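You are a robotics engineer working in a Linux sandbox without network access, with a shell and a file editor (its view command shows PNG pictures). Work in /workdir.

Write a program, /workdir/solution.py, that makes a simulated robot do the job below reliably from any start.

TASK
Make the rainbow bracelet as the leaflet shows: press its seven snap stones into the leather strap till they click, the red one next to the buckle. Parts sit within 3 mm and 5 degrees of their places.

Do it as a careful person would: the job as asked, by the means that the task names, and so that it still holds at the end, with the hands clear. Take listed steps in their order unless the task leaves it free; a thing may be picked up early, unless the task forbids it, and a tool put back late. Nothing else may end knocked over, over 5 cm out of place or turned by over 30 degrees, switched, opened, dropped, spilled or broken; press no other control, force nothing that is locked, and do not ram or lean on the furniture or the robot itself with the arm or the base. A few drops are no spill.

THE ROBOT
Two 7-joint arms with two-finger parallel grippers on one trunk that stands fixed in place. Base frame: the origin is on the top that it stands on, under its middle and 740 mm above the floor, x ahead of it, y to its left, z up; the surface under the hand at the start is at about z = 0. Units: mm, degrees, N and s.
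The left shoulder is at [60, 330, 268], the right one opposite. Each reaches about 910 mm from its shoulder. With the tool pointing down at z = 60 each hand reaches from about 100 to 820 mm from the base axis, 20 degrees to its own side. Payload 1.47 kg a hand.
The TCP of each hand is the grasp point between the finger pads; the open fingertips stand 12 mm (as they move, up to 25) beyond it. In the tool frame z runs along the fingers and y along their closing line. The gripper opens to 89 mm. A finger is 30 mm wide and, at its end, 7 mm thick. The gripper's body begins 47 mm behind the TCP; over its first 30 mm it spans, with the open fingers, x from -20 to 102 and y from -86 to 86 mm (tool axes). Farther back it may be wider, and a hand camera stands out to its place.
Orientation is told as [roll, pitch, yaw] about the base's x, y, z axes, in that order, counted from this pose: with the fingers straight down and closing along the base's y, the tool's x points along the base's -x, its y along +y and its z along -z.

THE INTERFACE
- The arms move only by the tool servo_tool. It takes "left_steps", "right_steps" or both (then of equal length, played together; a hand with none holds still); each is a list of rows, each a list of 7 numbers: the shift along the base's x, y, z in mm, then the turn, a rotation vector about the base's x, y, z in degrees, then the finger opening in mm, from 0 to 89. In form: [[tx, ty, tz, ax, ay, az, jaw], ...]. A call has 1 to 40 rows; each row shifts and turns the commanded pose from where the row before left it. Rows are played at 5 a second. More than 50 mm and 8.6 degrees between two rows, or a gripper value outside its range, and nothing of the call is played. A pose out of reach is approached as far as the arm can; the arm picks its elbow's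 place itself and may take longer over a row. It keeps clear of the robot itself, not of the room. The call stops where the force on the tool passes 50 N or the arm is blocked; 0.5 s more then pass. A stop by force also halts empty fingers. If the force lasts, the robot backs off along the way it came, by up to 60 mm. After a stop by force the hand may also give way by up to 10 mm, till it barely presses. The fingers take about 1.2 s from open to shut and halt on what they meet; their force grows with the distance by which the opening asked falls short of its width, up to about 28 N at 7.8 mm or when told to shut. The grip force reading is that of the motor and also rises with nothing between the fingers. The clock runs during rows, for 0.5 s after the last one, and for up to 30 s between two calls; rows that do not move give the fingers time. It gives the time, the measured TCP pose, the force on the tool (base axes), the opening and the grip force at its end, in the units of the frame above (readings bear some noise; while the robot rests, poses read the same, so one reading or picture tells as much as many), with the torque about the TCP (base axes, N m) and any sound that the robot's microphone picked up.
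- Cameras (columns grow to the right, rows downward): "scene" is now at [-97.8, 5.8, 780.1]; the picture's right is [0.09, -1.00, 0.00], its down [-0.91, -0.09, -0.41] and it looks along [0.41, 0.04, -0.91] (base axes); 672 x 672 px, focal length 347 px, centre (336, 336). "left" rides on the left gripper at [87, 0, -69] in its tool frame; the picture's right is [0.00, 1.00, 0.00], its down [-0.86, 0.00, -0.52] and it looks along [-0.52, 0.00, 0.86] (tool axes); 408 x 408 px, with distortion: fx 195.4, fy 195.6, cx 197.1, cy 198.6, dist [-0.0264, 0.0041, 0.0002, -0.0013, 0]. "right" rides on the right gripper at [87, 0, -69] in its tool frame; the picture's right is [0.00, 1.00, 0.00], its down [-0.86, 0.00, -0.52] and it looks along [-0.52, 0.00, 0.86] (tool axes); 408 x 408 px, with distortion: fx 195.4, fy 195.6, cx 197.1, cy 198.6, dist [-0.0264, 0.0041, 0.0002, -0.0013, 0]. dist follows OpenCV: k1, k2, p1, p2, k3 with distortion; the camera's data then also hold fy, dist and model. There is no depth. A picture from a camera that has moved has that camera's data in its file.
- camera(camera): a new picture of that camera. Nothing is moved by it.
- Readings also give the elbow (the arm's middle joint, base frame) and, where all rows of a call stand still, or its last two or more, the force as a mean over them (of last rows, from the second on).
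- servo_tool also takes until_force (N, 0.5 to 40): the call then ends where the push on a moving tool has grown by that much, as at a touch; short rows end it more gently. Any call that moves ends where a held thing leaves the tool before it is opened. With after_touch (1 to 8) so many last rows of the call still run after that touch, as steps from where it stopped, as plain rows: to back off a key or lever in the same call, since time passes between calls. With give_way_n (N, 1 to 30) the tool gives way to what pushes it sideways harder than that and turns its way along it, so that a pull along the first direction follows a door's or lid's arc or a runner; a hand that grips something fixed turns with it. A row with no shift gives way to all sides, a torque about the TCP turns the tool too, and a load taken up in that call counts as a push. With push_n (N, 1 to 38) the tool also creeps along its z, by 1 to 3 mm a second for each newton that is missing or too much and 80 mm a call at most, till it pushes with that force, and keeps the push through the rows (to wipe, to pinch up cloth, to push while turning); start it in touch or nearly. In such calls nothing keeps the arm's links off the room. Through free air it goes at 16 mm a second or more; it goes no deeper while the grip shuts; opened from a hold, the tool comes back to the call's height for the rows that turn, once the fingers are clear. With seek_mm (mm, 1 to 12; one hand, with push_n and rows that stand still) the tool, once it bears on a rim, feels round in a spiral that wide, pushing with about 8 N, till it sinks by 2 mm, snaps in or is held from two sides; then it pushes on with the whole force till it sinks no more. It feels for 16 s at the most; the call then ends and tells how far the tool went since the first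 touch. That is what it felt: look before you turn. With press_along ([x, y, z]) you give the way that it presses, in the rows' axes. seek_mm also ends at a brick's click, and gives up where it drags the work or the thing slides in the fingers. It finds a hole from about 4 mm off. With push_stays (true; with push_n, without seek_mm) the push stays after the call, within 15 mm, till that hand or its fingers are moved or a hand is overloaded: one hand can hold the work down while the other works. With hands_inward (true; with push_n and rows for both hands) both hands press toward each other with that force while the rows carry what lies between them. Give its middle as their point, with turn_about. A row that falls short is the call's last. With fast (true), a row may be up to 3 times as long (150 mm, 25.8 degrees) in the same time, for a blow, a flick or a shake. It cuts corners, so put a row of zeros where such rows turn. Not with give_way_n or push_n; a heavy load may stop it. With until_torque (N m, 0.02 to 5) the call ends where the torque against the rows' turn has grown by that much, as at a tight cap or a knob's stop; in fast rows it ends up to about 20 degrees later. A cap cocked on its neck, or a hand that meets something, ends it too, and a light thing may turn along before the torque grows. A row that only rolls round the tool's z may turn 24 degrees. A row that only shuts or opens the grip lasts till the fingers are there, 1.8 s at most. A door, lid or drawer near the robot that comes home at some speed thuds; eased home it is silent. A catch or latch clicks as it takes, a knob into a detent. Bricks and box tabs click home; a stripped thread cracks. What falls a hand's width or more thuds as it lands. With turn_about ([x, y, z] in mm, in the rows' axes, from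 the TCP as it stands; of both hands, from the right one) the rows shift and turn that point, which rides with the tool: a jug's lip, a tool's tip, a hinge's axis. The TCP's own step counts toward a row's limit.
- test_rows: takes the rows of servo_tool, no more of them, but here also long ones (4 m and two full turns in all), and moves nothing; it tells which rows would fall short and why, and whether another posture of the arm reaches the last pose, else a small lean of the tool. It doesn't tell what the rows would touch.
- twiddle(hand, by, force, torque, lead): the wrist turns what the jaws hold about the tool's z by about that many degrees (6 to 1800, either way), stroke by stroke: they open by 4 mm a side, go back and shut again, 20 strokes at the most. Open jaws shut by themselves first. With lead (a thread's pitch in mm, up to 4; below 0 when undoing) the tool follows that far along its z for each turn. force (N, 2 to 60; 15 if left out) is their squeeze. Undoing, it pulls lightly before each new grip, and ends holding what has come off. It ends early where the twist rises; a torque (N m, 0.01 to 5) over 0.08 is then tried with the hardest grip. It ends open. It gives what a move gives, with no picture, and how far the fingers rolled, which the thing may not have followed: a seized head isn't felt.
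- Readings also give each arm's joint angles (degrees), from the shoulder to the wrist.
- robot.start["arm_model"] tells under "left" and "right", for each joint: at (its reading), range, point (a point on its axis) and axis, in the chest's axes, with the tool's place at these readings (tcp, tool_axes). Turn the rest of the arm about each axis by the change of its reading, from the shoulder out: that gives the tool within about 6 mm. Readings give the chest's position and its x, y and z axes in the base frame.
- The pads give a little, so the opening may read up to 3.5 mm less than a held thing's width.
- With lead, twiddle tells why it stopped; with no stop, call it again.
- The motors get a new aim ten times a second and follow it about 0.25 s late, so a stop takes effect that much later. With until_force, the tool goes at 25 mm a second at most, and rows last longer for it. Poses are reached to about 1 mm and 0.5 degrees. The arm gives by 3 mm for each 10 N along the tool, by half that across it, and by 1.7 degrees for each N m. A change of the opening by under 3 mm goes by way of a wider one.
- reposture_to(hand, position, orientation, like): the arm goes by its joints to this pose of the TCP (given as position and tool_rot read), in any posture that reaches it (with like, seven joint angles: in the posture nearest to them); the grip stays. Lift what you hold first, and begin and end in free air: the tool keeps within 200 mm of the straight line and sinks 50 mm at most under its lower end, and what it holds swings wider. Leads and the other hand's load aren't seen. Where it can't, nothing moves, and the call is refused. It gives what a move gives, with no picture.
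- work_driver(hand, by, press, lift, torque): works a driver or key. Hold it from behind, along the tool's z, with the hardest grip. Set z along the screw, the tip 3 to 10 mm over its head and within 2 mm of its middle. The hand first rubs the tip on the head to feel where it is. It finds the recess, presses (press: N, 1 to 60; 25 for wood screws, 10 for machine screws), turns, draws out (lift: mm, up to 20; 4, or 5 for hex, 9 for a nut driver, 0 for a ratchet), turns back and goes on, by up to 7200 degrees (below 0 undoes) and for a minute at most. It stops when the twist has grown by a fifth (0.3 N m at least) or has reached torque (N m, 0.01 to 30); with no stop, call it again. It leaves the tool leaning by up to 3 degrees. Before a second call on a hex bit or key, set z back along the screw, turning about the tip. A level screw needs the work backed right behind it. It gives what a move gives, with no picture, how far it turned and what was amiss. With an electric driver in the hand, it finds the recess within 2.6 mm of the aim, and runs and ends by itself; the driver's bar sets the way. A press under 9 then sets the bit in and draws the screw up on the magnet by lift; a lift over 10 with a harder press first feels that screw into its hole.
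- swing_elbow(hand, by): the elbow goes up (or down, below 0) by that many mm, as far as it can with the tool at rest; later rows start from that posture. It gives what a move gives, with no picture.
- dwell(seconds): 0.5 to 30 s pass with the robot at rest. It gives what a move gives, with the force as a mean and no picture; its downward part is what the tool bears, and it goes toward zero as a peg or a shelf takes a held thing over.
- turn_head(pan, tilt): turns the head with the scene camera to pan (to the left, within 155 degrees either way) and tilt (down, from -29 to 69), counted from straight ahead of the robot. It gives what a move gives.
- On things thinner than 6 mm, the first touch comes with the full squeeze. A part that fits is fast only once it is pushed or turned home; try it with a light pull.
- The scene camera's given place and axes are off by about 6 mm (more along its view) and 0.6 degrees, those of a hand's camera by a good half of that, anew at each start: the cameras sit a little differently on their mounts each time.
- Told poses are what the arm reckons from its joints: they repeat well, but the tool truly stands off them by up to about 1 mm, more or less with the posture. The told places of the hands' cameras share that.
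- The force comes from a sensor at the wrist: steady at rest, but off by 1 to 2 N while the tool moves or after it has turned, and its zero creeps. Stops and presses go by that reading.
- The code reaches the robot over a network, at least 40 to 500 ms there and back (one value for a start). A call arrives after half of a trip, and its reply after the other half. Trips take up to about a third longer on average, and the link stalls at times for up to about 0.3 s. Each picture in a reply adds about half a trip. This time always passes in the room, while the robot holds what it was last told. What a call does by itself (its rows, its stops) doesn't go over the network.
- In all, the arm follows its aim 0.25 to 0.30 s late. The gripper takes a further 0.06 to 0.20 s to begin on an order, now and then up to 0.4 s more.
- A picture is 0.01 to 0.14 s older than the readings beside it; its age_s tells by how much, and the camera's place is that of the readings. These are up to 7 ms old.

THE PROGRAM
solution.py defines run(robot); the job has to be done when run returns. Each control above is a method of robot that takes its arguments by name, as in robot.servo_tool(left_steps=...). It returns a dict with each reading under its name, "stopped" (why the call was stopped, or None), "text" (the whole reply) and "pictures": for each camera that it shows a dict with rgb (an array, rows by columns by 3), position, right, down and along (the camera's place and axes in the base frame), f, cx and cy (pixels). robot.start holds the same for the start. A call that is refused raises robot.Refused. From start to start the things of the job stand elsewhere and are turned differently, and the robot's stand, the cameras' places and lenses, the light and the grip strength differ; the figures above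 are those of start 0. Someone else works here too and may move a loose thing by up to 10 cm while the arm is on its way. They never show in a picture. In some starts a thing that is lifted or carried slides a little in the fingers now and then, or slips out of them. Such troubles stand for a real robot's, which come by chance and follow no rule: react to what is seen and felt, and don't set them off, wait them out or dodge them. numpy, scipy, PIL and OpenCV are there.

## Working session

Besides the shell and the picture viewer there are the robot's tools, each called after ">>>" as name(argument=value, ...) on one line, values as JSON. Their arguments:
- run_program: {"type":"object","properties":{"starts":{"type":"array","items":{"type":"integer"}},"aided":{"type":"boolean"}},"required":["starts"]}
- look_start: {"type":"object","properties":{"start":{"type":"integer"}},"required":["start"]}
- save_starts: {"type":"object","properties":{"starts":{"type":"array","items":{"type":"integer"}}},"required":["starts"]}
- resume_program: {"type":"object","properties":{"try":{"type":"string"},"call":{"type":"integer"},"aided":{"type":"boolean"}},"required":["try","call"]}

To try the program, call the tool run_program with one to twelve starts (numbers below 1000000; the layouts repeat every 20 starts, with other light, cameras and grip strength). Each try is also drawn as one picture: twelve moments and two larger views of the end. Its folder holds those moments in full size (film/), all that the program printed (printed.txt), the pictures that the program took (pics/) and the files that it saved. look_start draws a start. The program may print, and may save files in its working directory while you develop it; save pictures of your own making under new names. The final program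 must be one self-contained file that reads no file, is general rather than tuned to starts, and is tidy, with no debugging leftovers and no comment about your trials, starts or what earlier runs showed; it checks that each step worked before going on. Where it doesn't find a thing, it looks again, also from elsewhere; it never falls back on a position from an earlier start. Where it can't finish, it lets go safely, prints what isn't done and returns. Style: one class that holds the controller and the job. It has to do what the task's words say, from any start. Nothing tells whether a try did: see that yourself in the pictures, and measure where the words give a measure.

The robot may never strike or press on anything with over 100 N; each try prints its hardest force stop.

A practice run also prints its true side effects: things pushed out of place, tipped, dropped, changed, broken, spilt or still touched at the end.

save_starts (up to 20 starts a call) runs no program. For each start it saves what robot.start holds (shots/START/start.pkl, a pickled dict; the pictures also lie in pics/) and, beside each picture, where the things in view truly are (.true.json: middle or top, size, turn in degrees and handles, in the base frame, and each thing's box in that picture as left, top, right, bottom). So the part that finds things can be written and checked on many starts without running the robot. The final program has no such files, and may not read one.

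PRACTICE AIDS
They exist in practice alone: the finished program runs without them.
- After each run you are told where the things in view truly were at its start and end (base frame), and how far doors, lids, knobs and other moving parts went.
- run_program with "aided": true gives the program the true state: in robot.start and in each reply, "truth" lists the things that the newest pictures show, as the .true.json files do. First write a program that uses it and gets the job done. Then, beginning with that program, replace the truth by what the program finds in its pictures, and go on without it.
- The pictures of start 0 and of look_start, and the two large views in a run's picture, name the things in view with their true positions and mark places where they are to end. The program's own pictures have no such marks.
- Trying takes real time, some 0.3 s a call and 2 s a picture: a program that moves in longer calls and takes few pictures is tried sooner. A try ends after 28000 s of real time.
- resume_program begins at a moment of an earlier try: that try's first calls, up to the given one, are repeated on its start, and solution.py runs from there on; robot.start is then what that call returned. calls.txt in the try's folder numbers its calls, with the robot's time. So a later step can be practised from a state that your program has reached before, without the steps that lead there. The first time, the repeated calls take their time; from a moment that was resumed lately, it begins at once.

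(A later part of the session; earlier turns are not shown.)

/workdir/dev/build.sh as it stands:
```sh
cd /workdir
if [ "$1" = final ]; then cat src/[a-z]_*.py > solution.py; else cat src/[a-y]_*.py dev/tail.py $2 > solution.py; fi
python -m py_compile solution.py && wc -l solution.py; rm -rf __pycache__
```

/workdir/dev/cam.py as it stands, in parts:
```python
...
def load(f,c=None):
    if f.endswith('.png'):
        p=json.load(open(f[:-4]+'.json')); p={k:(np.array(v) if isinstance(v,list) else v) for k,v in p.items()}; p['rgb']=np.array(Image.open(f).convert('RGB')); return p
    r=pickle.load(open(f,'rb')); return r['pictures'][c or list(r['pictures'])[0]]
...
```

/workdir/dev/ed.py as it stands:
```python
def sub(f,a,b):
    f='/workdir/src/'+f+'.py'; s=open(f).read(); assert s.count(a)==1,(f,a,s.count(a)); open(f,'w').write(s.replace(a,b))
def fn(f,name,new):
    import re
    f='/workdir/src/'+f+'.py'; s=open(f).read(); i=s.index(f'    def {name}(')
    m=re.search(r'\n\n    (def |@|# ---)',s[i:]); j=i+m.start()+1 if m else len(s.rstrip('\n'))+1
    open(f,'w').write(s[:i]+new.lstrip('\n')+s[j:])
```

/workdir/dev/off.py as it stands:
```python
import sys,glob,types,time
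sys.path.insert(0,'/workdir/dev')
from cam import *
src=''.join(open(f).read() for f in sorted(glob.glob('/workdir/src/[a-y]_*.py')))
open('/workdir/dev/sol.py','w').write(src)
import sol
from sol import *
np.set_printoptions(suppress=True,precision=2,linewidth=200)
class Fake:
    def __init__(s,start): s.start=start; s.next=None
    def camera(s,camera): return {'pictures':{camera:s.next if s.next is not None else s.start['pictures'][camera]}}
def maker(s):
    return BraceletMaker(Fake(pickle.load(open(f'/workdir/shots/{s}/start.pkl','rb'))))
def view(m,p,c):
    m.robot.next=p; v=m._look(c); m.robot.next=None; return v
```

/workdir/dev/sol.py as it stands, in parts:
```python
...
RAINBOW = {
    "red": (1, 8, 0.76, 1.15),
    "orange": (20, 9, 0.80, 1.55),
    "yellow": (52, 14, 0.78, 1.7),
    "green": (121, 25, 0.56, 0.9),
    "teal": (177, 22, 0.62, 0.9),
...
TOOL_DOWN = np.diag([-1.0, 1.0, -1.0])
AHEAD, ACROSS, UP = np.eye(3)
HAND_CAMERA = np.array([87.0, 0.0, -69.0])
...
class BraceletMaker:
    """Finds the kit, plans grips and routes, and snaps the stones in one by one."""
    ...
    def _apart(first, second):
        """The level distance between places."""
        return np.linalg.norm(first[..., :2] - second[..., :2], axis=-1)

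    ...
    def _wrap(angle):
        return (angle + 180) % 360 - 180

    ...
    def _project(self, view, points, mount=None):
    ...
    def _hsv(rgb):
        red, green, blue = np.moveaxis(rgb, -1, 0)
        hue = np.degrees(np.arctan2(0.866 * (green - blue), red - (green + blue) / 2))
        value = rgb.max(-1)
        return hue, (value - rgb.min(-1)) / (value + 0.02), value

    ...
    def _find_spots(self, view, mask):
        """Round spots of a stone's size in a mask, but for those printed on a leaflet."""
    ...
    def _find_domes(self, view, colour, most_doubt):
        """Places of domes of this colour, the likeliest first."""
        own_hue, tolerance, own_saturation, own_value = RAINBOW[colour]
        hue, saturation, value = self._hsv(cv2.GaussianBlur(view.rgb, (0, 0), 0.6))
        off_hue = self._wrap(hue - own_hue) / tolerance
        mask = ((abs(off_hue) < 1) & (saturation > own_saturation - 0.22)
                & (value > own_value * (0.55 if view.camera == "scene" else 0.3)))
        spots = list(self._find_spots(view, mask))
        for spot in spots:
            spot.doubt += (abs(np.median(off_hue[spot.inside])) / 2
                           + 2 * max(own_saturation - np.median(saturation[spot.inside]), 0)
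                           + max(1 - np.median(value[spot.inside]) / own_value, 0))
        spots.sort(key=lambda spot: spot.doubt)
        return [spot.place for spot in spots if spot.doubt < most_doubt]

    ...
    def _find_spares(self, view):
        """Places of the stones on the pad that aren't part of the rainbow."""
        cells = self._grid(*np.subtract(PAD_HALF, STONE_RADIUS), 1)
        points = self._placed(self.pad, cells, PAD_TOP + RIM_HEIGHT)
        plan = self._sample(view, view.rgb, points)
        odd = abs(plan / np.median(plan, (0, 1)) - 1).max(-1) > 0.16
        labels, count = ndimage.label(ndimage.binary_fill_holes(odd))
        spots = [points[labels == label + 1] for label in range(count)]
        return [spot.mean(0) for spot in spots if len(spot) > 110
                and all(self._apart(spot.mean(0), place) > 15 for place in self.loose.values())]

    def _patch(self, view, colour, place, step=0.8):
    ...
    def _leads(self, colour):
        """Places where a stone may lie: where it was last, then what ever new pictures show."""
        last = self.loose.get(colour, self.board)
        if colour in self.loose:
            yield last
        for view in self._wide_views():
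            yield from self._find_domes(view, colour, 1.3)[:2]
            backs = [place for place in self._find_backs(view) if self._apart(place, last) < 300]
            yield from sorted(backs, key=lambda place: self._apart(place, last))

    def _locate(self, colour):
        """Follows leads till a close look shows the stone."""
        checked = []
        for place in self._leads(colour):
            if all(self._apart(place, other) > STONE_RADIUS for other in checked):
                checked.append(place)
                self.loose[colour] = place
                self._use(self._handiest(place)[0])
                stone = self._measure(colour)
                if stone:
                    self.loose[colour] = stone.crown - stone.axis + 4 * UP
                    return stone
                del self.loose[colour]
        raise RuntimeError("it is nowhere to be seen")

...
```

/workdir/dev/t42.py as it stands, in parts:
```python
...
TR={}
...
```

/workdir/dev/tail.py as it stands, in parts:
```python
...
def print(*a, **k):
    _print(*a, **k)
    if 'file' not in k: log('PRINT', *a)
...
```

```bash
cd /workdir/dev && rm -rf ../src_v3 && cp -r ../src ../src_v3 && python - <<'E'
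from ed import *
sub('d_find','''        mask = ((abs(off_hue) < 1) & (saturation > own_saturation - 0.22)
                & (value > own_value * (0.55 if view.camera == "scene" else 0.3)))
        spots = list(self._find_spots(view, mask))
''','''        # From the head a stone is only a few pixels wide, and blur makes it paler.
        dimmest, fadings = (0.55, (0.22, 0.34)) if view.camera == "scene" else (0.3, (0.22,))
        mask = (abs(off_hue) < 1) & (value > own_value * dimmest)
        spots = [spot for fading in fadings
                 for spot in self._find_spots(view, mask & (saturation > own_saturation - fading))]
''')
E
OMP_NUM_THREADS=1 python t42.py 1; cat > t43.py <<'E'
from t42 import *
C=pickle.load(open('scenes.pkl','rb'))
for key,c in zip(sys.argv[1::2],sys.argv[2::2]):
    f=[f for f in C if key+'/' in f][-1]; m=BraceletMaker(Fake({})); vars(m).update(C[f]); m.robot=Fake({}); v=view(m,load(f),'scene')
    s=int(re.findall(r'\d+',key)[0]); px=np.round(m._project(v,TR[s%20][c]+[0,0,4])).astype(int)
    h,s,val=m._hsv(cv2.GaussianBlur(v.rgb,(0,0),0.6)); w=s[px[1]-8:px[1]+9,px[0]-8:px[0]+9]*(abs(m._wrap(h-RAINBOW[c][0]))<25)[px[1]-8:px[1]+9,px[0]-8:px[0]+9]; px+=np.array(np.unravel_index(cv2.blur(w,(3,3)).argmax(),w.shape))[::-1]-8
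    sl=np.s_[px[1]-4:px[1]+5,px[0]-4:px[0]+5]
    print(key,c,RAINBOW[c],m._find_domes(v,c,9)); print(np.hstack([np.round(m._wrap(h[sl]-RAINBOW[c][0])),np.full((9,1),999),np.round(s[sl]*100),np.full((9,1),999),np.round(val[sl]*100)]).astype(int))
E
OMP_NUM_THREADS=1 python t43.py start3282 red start29 teal
```

```text
66 146
run 9 blue miss [187 374]
run 29 blue miss [187 374]
run 69 blue miss [187 374]
run 10989 blue miss [187 374]
run 33 green miss [181 351]
run 73 green miss [181 351]
shot 219 blue miss [236 375]
shot 39 blue miss [236 375]
shot 19 blue miss [236 375]
Counter({(False, 'ok'): 556, (True, 'ok'): 456, (True, 'miss'): 6, (False, 'miss'): 3})
start3282 red (1, 8, 0.76, 1.15) [array([341.31, -19.71,  12.  ])]
[[ 95 101  70  24  22  41  81 102 112 999   4   5   2   6   8   6   4   4   3 999  82  81  79  81  80  78  78  83  88]
 [ 41  16   1   1   2   4   9  46 107 999   5   8  14  21  24  21  13   5   3 999  84  89  91  92  88  86  83  84  88]
 [ 27   7   1   2   1   2   5  25  71 999   8  18  33  48  53  44  26  10   5 999  88  96  95  91  90  88  89  88  87]
 [ 19   2   1   1   1   2   6  19  65 999  11  27  49  64  66  60  39  16   5 999  91  99 100 102 104  97  93  90  87]
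 [  9  -2   0   0   0   1   4  13  67 999  11  30  52  62  62  61  43  17   5 999  93 101 107 116 118 103  95  93  87]
 [  1  -2   0  -1  -1   1   2  12  70 999   7  25  46  51  49  51  36  14   5 999  92  98 103 117 123 102  90  89  84]
 [ 15   2   2   2   1   2   2  15  75 999   5  18  37  48  47  40  22   7   3 999  85  87  85  85  86  80  84  86  83]
 [ 82  23   9   5   3   3  11  59  80 999   4   9  18  25  25  19   9   4   4 999  82  81  79  73  74  76  79  79  79]
 [ 95  67  30  21  25  16  42  83  79 999   5   4   6   7   9   7   4   5   5 999  80  76  75  73  72  75  75  76  76]]
start29 teal (177, 22, 0.62, 0.9) [array([333.37,  -2.32,  12.  ])]
[[-130 -121 -105  -65  -42  -41  -44  -57  -57  999   14   11    9    6    7    6    5    5    5  999  137  122   90   80   85   89   87   87   90]
 [-126 -106  -49  -20  -15  -15  -22  -46  -59  999   14   10    9   17   17   12    9    6    5  999  137  120   90   80   85   90   88   86   88]
 [-120  -71  -17   -8   -5   -7  -14  -31  -54  999   11    9   22   35   32   23   14    7    4  999  132  113   87   79   85   92   89   86   88]
 [-117  -43   -7   -2   -1   -4   -9  -16  -33  999   10   12   34   49   47   33   20    9    5  999  122   96   82   81   85   90   89   85   86]
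 [-121  -34   -5    0    1   -1   -6  -13  -28  999    9   14   38   52   52   39   22   12    6  999  117   90   84   88   85   85   86   82   83]
 [-128  -48   -6   -1    0   -1   -5  -15  -33  999   10    9   31   47   48   37   21   11    6  999  120   94   83   85   83   81   84   82   82]
 [-132  -88  -19   -5   -2   -3   -7  -21  -35  999   12    9   20   37   38   28   16    9    5  999  129  105   80   71   73   77   83   84   82]
 [-133 -112  -54  -12   -7   -8  -14  -28  -43  999   13    9    8   18   19   15   11    7    5  999  135  117   84   69   71   77   83   84   85]
 [-135 -124 -105  -41  -22  -22  -36  -40  -48  999   14   11    8    6    8    8    6    5    5  999  135  120   85   73   76   78   83   85   89]]
```

```bash
cd /workdir/dev && python - <<'E'
from ed import *
sub('g_see','self._find_domes(view, colour, 1.3)[:2]','self._find_domes(view, colour, 1.3)[:3]')
sub('g_see','''                    self.loose[colour] = stone.crown - stone.axis + 4 * UP
''','''                    self.loose[colour] = stone.crown - stone.axis + 4 * UP
                    self.spares = self._not_rainbow(self.spares)
''')
sub('d_find','''        return [spot.mean(0) for spot in spots if len(spot) > 110
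                and all(self._apart(spot.mean(0), place) > 15 for place in self.loose.values())]
''','''        return self._not_rainbow([spot.mean(0) for spot in spots if len(spot) > 110])

    def _not_rainbow(self, places):
        """Those of these places at which none of the rainbow's stones is known to lie."""
        return [place for place in places
                if all(self._apart(place, other) > 15 for other in self.loose.values())]
''')
sub('a_head','AHEAD, ACROSS, UP = np.eye(3)','ACROSS, UP = np.eye(3)[1:]')
E
cd .. && cat > dev/exp7.py <<'E'

class Dev(Dev):
    def _find_domes(s, v, c, d):
        return [] if v.camera == 'scene' and c == 'teal' else super()._find_domes(v, c, d)
    def _prepare(s):
        r = super()._prepare(); print('spares', s.spares); return r
E
bash dev/build.sh dev dev/exp7.py
```

```text
1285 solution.py
```

>>> run_program(starts=[1080], aided=true)

```text
start 1080: the program ran to its end; ended at 365 s after 243 calls; force stops 0; side effects: none; picture: runs/030_start1080/film.png
truly, at the start (base frame, mm): red snap stone middle [291.0, -59.0, 8.0], turned -24.0 degrees; orange snap stone middle [391.0, 86.0, 8.0], turned 98.0 degrees; yellow snap stone middle [243.0, 92.0, 8.0], turned 73.0 degrees; green snap stone middle [259.0, 319.0, 8.0], turned -37.0 degrees; teal snap stone middle [345.0, -10.0, 12.0], turned -90.0 degrees; blue snap stone middle [323.0, 226.0, 9.0], turned 145.0 degrees; purple snap stone middle [226.0, 38.0, 8.0], turned 127.0 degrees; leaflet middle [519.0, 90.0, 133.0], turned -90.0 degrees; black snap stone middle [345.0, 40.0, 12.0], turned -90.0 degrees; white snap stone middle [345.0, 140.0, 12.0], turned -90.0 degrees; letter l punch middle [343.0, -318.0, 16.0],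 turned 90.0 degrees; pink snap stone middle [295.0, 140.0, 12.0], turned -90.0 degrees; letter k punch middle [287.0, -318.0, 16.0], turned -90.0 degrees; snap display pad middle [320.0, 90.0, 4.0], turned -90.0 degrees; star punch middle [343.0, -369.0, 16.0], turned -96.0 degrees; letter v punch middle [287.0, -369.0, 16.0], turned 90.0 degrees
truly, at the end (base frame, mm): red snap stone middle [175.0, 165.0, 26.0], turned -38.0 degrees; orange snap stone middle [175.0, 140.0, 26.0], turned -170.0 degrees; yellow snap stone middle [175.0, 115.0, 26.0], turned 75.0 degrees; green snap stone middle [175.0, 90.0, 26.0], turned -100.0 degrees; teal snap stone middle [175.0, 65.0, 26.0], turned -75.0 degrees; blue snap stone middle [175.0, 40.0, 26.0], turned 139.0 degrees; purple snap stone middle [175.0, 15.0, 26.0], turned 37.0 degrees; heart punch middle [287.0, -420.0, 16.0], turned -86.0 degrees; letter v punch middle [287.0, -369.0, 16.0], turned 90.0 degrees; letter t punch middle [343.0, -420.0, 16.0], turned 0.0 degrees; star punch middle [343.0, -369.0, 16.0], turned -96.0 degrees; letter u punch middle [287.0, -471.0, 16.0], turned 0.0 degrees; letter k punch middle [287.0, -318.0, 16.0], turned -90.0 degrees; letter y punch middle [343.0, -471.0, 16.0], turned 93.0 degrees; type tray middle [315.0, -420.0, 6.0], turned -90.0 degrees; letter l punch middle [343.0, -318.0, 16.0], turned 90.0 degrees
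spares [array([292.9, 138.4,  13.2]), array([341.1,  -7.9,  13.2]), array([341.7,  41. ,  13.2]), array([334.4, 137.3,  13.2]), array([344.8, 140.5,  13.2])]
All seven stones are snapped in.
clock 365.1 calls 243 pics 38 tests 55
```

>>> save_starts(starts=[220,221,222,223,224,225,226,227,228,229,230,231,232,233,234,235,236,237,238,239])

```text
shots/220: start.pkl, pics/000_scene.true.json, pics/000_right.true.json, pics/000_left.true.json
shots/221: start.pkl, pics/000_scene.true.json, pics/000_right.true.json, pics/000_left.true.json
shots/222: start.pkl, pics/000_scene.true.json, pics/000_right.true.json, pics/000_left.true.json
shots/223: start.pkl, pics/000_scene.true.json, pics/000_right.true.json, pics/000_left.true.json
shots/224: start.pkl, pics/000_scene.true.json, pics/000_right.true.json, pics/000_left.true.json
shots/225: start.pkl, pics/000_scene.true.json, pics/000_right.true.json, pics/000_left.true.json
shots/226: start.pkl, pics/000_scene.true.json, pics/000_right.true.json, pics/000_left.true.json
shots/227: start.pkl, pics/000_scene.true.json, pics/000_right.true.json, pics/000_left.true.json
shots/228: start.pkl, pics/000_scene.true.json, pics/000_right.true.json, pics/000_left.true.json
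shots/229: start.pkl, pics/000_scene.true.json, pics/000_right.true.json, pics/000_left.true.json
shots/230: start.pkl, pics/000_scene.true.json, pics/000_right.true.json, pics/000_left.true.json
shots/231: start.pkl, pics/000_scene.true.json, pics/000_right.true.json, pics/000_left.true.json
shots/232: start.pkl, pics/000_scene.true.json, pics/000_right.true.json, pics/000_left.true.json
shots/233: start.pkl, pics/000_scene.true.json, pics/000_right.true.json, pics/000_left.true.json
shots/234: start.pkl, pics/000_scene.true.json, pics/000_right.true.json, pics/000_left.true.json
shots/235: start.pkl, pics/000_scene.true.json, pics/000_right.true.json, pics/000_left.true.json
shots/236: start.pkl, pics/000_scene.true.json, pics/000_right.true.json, pics/000_left.true.json
shots/237: start.pkl, pics/000_scene.true.json, pics/000_right.true.json, pics/000_left.true.json
shots/238: start.pkl, pics/000_scene.true.json, pics/000_right.true.json, pics/000_left.true.json
shots/239: start.pkl, pics/000_scene.true.json, pics/000_right.true.json, pics/000_left.true.json
```

>>> save_starts(starts=[240,241,242,243,244,245,246,247,248,249,250,251,252,253,254,255,256,257,258,259])

```text
shots/240: start.pkl, pics/000_scene.true.json, pics/000_right.true.json, pics/000_left.true.json
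shots/241: start.pkl, pics/000_scene.true.json, pics/000_right.true.json, pics/000_left.true.json
shots/242: start.pkl, pics/000_scene.true.json, pics/000_right.true.json, pics/000_left.true.json
shots/243: start.pkl, pics/000_scene.true.json, pics/000_right.true.json, pics/000_left.true.json
shots/244: start.pkl, pics/000_scene.true.json, pics/000_right.true.json, pics/000_left.true.json
shots/245: start.pkl, pics/000_scene.true.json, pics/000_right.true.json, pics/000_left.true.json
shots/246: start.pkl, pics/000_scene.true.json, pics/000_right.true.json, pics/000_left.true.json
shots/247: start.pkl, pics/000_scene.true.json, pics/000_right.true.json, pics/000_left.true.json
shots/248: start.pkl, pics/000_scene.true.json, pics/000_right.true.json, pics/000_left.true.json
shots/249: start.pkl, pics/000_scene.true.json, pics/000_right.true.json, pics/000_left.true.json
shots/250: start.pkl, pics/000_scene.true.json, pics/000_right.true.json, pics/000_left.true.json
shots/251: start.pkl, pics/000_scene.true.json, pics/000_right.true.json, pics/000_left.true.json
shots/252: start.pkl, pics/000_scene.true.json, pics/000_right.true.json, pics/000_left.true.json
shots/253: start.pkl, pics/000_scene.true.json, pics/000_right.true.json, pics/000_left.true.json
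shots/254: start.pkl, pics/000_scene.true.json, pics/000_right.true.json, pics/000_left.true.json
shots/255: start.pkl, pics/000_scene.true.json, pics/000_right.true.json, pics/000_left.true.json
shots/256: start.pkl, pics/000_scene.true.json, pics/000_right.true.json, pics/000_left.true.json
shots/257: start.pkl, pics/000_scene.true.json, pics/000_right.true.json, pics/000_left.true.json
shots/258: start.pkl, pics/000_scene.true.json, pics/000_right.true.json, pics/000_left.true.json
shots/259: start.pkl, pics/000_scene.true.json, pics/000_right.true.json, pics/000_left.true.json
```

>>> save_starts(starts=[260,261,262,263,264,265,266,267,268,269,270,271,272,273,274,275,276,277,278,279])

```text
shots/260: start.pkl, pics/000_scene.true.json, pics/000_right.true.json, pics/000_left.true.json
shots/261: start.pkl, pics/000_scene.true.json, pics/000_right.true.json, pics/000_left.true.json
shots/262: start.pkl, pics/000_scene.true.json, pics/000_right.true.json, pics/000_left.true.json
shots/263: start.pkl, pics/000_scene.true.json, pics/000_right.true.json, pics/000_left.true.json
shots/264: start.pkl, pics/000_scene.true.json, pics/000_right.true.json, pics/000_left.true.json
shots/265: start.pkl, pics/000_scene.true.json, pics/000_right.true.json, pics/000_left.true.json
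shots/266: start.pkl, pics/000_scene.true.json, pics/000_right.true.json, pics/000_left.true.json
shots/267: start.pkl, pics/000_scene.true.json, pics/000_right.true.json, pics/000_left.true.json
shots/268: start.pkl, pics/000_scene.true.json, pics/000_right.true.json, pics/000_left.true.json
shots/269: start.pkl, pics/000_scene.true.json, pics/000_right.true.json, pics/000_left.true.json
shots/270: start.pkl, pics/000_scene.true.json, pics/000_right.true.json, pics/000_left.true.json
shots/271: start.pkl, pics/000_scene.true.json, pics/000_right.true.json, pics/000_left.true.json
shots/272: start.pkl, pics/000_scene.true.json, pics/000_right.true.json, pics/000_left.true.json
shots/273: start.pkl, pics/000_scene.true.json, pics/000_right.true.json, pics/000_left.true.json
shots/274: start.pkl, pics/000_scene.true.json, pics/000_right.true.json, pics/000_left.true.json
shots/275: start.pkl, pics/000_scene.true.json, pics/000_right.true.json, pics/000_left.true.json
shots/276: start.pkl, pics/000_scene.true.json, pics/000_right.true.json, pics/000_left.true.json
shots/277: start.pkl, pics/000_scene.true.json, pics/000_right.true.json, pics/000_left.true.json
shots/278: start.pkl, pics/000_scene.true.json, pics/000_right.true.json, pics/000_left.true.json
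shots/279: start.pkl, pics/000_scene.true.json, pics/000_right.true.json, pics/000_left.true.json
```

>>> save_starts(starts=[280,281,282,283,284,285,286,287,288,289,290,291,292,293,294,295,296,297,298,299])

```text
shots/280: start.pkl, pics/000_scene.true.json, pics/000_right.true.json, pics/000_left.true.json
shots/281: start.pkl, pics/000_scene.true.json, pics/000_right.true.json, pics/000_left.true.json
shots/282: start.pkl, pics/000_scene.true.json, pics/000_right.true.json, pics/000_left.true.json
shots/283: start.pkl, pics/000_scene.true.json, pics/000_right.true.json, pics/000_left.true.json
shots/284: start.pkl, pics/000_scene.true.json, pics/000_right.true.json, pics/000_left.true.json
shots/285: start.pkl, pics/000_scene.true.json, pics/000_right.true.json, pics/000_left.true.json
shots/286: start.pkl, pics/000_scene.true.json, pics/000_right.true.json, pics/000_left.true.json
shots/287: start.pkl, pics/000_scene.true.json, pics/000_right.true.json, pics/000_left.true.json
shots/288: start.pkl, pics/000_scene.true.json, pics/000_right.true.json, pics/000_left.true.json
shots/289: start.pkl, pics/000_scene.true.json, pics/000_right.true.json, pics/000_left.true.json
shots/290: start.pkl, pics/000_scene.true.json, pics/000_right.true.json, pics/000_left.true.json
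shots/291: start.pkl, pics/000_scene.true.json, pics/000_right.true.json, pics/000_left.true.json
shots/292: start.pkl, pics/000_scene.true.json, pics/000_right.true.json, pics/000_left.true.json
shots/293: start.pkl, pics/000_scene.true.json, pics/000_right.true.json, pics/000_left.true.json
shots/294: start.pkl, pics/000_scene.true.json, pics/000_right.true.json, pics/000_left.true.json
shots/295: start.pkl, pics/000_scene.true.json, pics/000_right.true.json, pics/000_left.true.json
shots/296: start.pkl, pics/000_scene.true.json, pics/000_right.true.json, pics/000_left.true.json
shots/297: start.pkl, pics/000_scene.true.json, pics/000_right.true.json, pics/000_left.true.json
shots/298: start.pkl, pics/000_scene.true.json, pics/000_right.true.json, pics/000_left.true.json
shots/299: start.pkl, pics/000_scene.true.json, pics/000_right.true.json, pics/000_left.true.json
```

```bash
cd /workdir && bash dev/build.sh final; cd dev && OMP_NUM_THREADS=1 python t42.py 1 | tail -14; cat > t44.py <<'E'
from t42 import *
C=pickle.load(open('scenes.pkl','rb')); R={}
ran={int(d.split('start')[1]) for d in glob.glob('/workdir/runs/*start*')}
for d in glob.glob('/workdir/shots/*'):
    s=int(d.split('/')[-1]); r={}
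    for c in ('scene','left','right'):
        p=load(f'{d}/pics/000_{c}.png'); g=p['rgb'].astype('f'); m=BraceletMaker(Fake({})); vars(m).update(C[d+'/pics/000_scene.png']); m.robot=Fake({}); m.table_colour={}
        try: view(m,p,c)
        except Exception: continue
        t=m.table_colour[c]; y=g.mean(-1); hf=abs(y-cv2.GaussianBlur(y,(0,0),0.8)); lf=abs(cv2.GaussianBlur(y,(0,0),1.5)-cv2.GaussianBlur(y,(0,0),3))
        r.update({c+'_bright':t.mean(),c+'_rb':t[0]/t[2],c+'_g':2*t[1]/(t[0]+t[2]),c+'_noise':np.median(hf),c+'_sharp':np.percentile(hf,99.5)/np.percentile(lf,99.5)})
    R[s]=r
for k in sorted({k for r in R.values() for k in r}):
    v=sorted((r[k],s) for s,r in R.items() if k in r and np.isfinite(r[k])); f=lambda L:' '.join(f'{s}{"*"*(s in ran)}:{x:.2f}' for x,s in L)
    print(k,f(v[:3]),'| %.2f |'%v[len(v)//2][0],f(v[-3:]))
E
OMP_NUM_THREADS=1 python t44.py 2>/dev/null
```

```text
1217 solution.py
66 226
run 9 blue miss [187 374]
run 29 blue miss [187 374]
run 69 blue miss [187 374]
run 10989 blue miss [187 374]
run 33 green miss [181 351]
run 73 green miss [181 351]
shot 219 blue miss [236 375]
shot 239 blue miss [236 375]
shot 39 blue miss [236 375]
shot 19 blue miss [236 375]
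shot 259 green miss [303 387] blue miss [236 375]
Counter({(False, 'ok'): 1113, (True, 'ok'): 456, (True, 'miss'): 6, (False, 'miss'): 6})
left_bright 17*:85.94 225:89.55 216:90.59 | 117.62 | 204:149.91 35:151.82 5*:157.00
left_g 59:1.01 280:1.02 228:1.02 | 1.05 | 38*:1.09 292:1.09 28*:1.09
left_noise 51:0.36 222:0.39 202:0.39 | 0.67 | 52:1.31 287:1.32 224:1.32
left_rb 248:0.94 230:0.94 228:0.94 | 1.11 | 14*:1.32 13*:1.34 283:1.38
left_sharp 42*:0.35 211:0.38 215:0.39 | 0.71 | 241:1.19 269:1.20 226:1.28
right_bright 19*:48.18 12*:59.22 292:75.05 | 125.71 | 294:155.29 234:157.83 268:161.95
right_g 59:1.02 12*:1.02 34:1.03 | 1.05 | 264:1.09 252:1.10 250:1.10
right_noise 1*:0.40 243:0.40 201:0.40 | 0.74 | 8*:1.38 231:1.39 295:1.43
right_rb 29*:0.87 234:0.89 210:0.92 | 1.12 | 58:1.30 278:1.37 32:1.38
right_sharp 2*:0.35 17*:0.39 45:0.39 | 0.75 | 217:1.21 264:1.35 226:1.38
scene_bright 42*:78.80 33*:79.20 259:82.47 | 107.59 | 286:128.01 226:136.40 273:139.72
scene_g 280:0.99 224:1.01 23*:1.02 | 1.05 | 271:1.09 220:1.09 51:1.11
scene_noise 42*:0.37 244:0.37 56:0.38 | 0.69 | 264:1.22 297:1.24 20*:1.24
scene_rb 248:0.92 15*:0.94 234:0.94 | 1.10 | 26*:1.27 253:1.33 260:1.35
scene_sharp 250:0.87 230:0.88 31*:0.88 | 1.47 | 39:2.14 239:2.16 19*:2.23
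```

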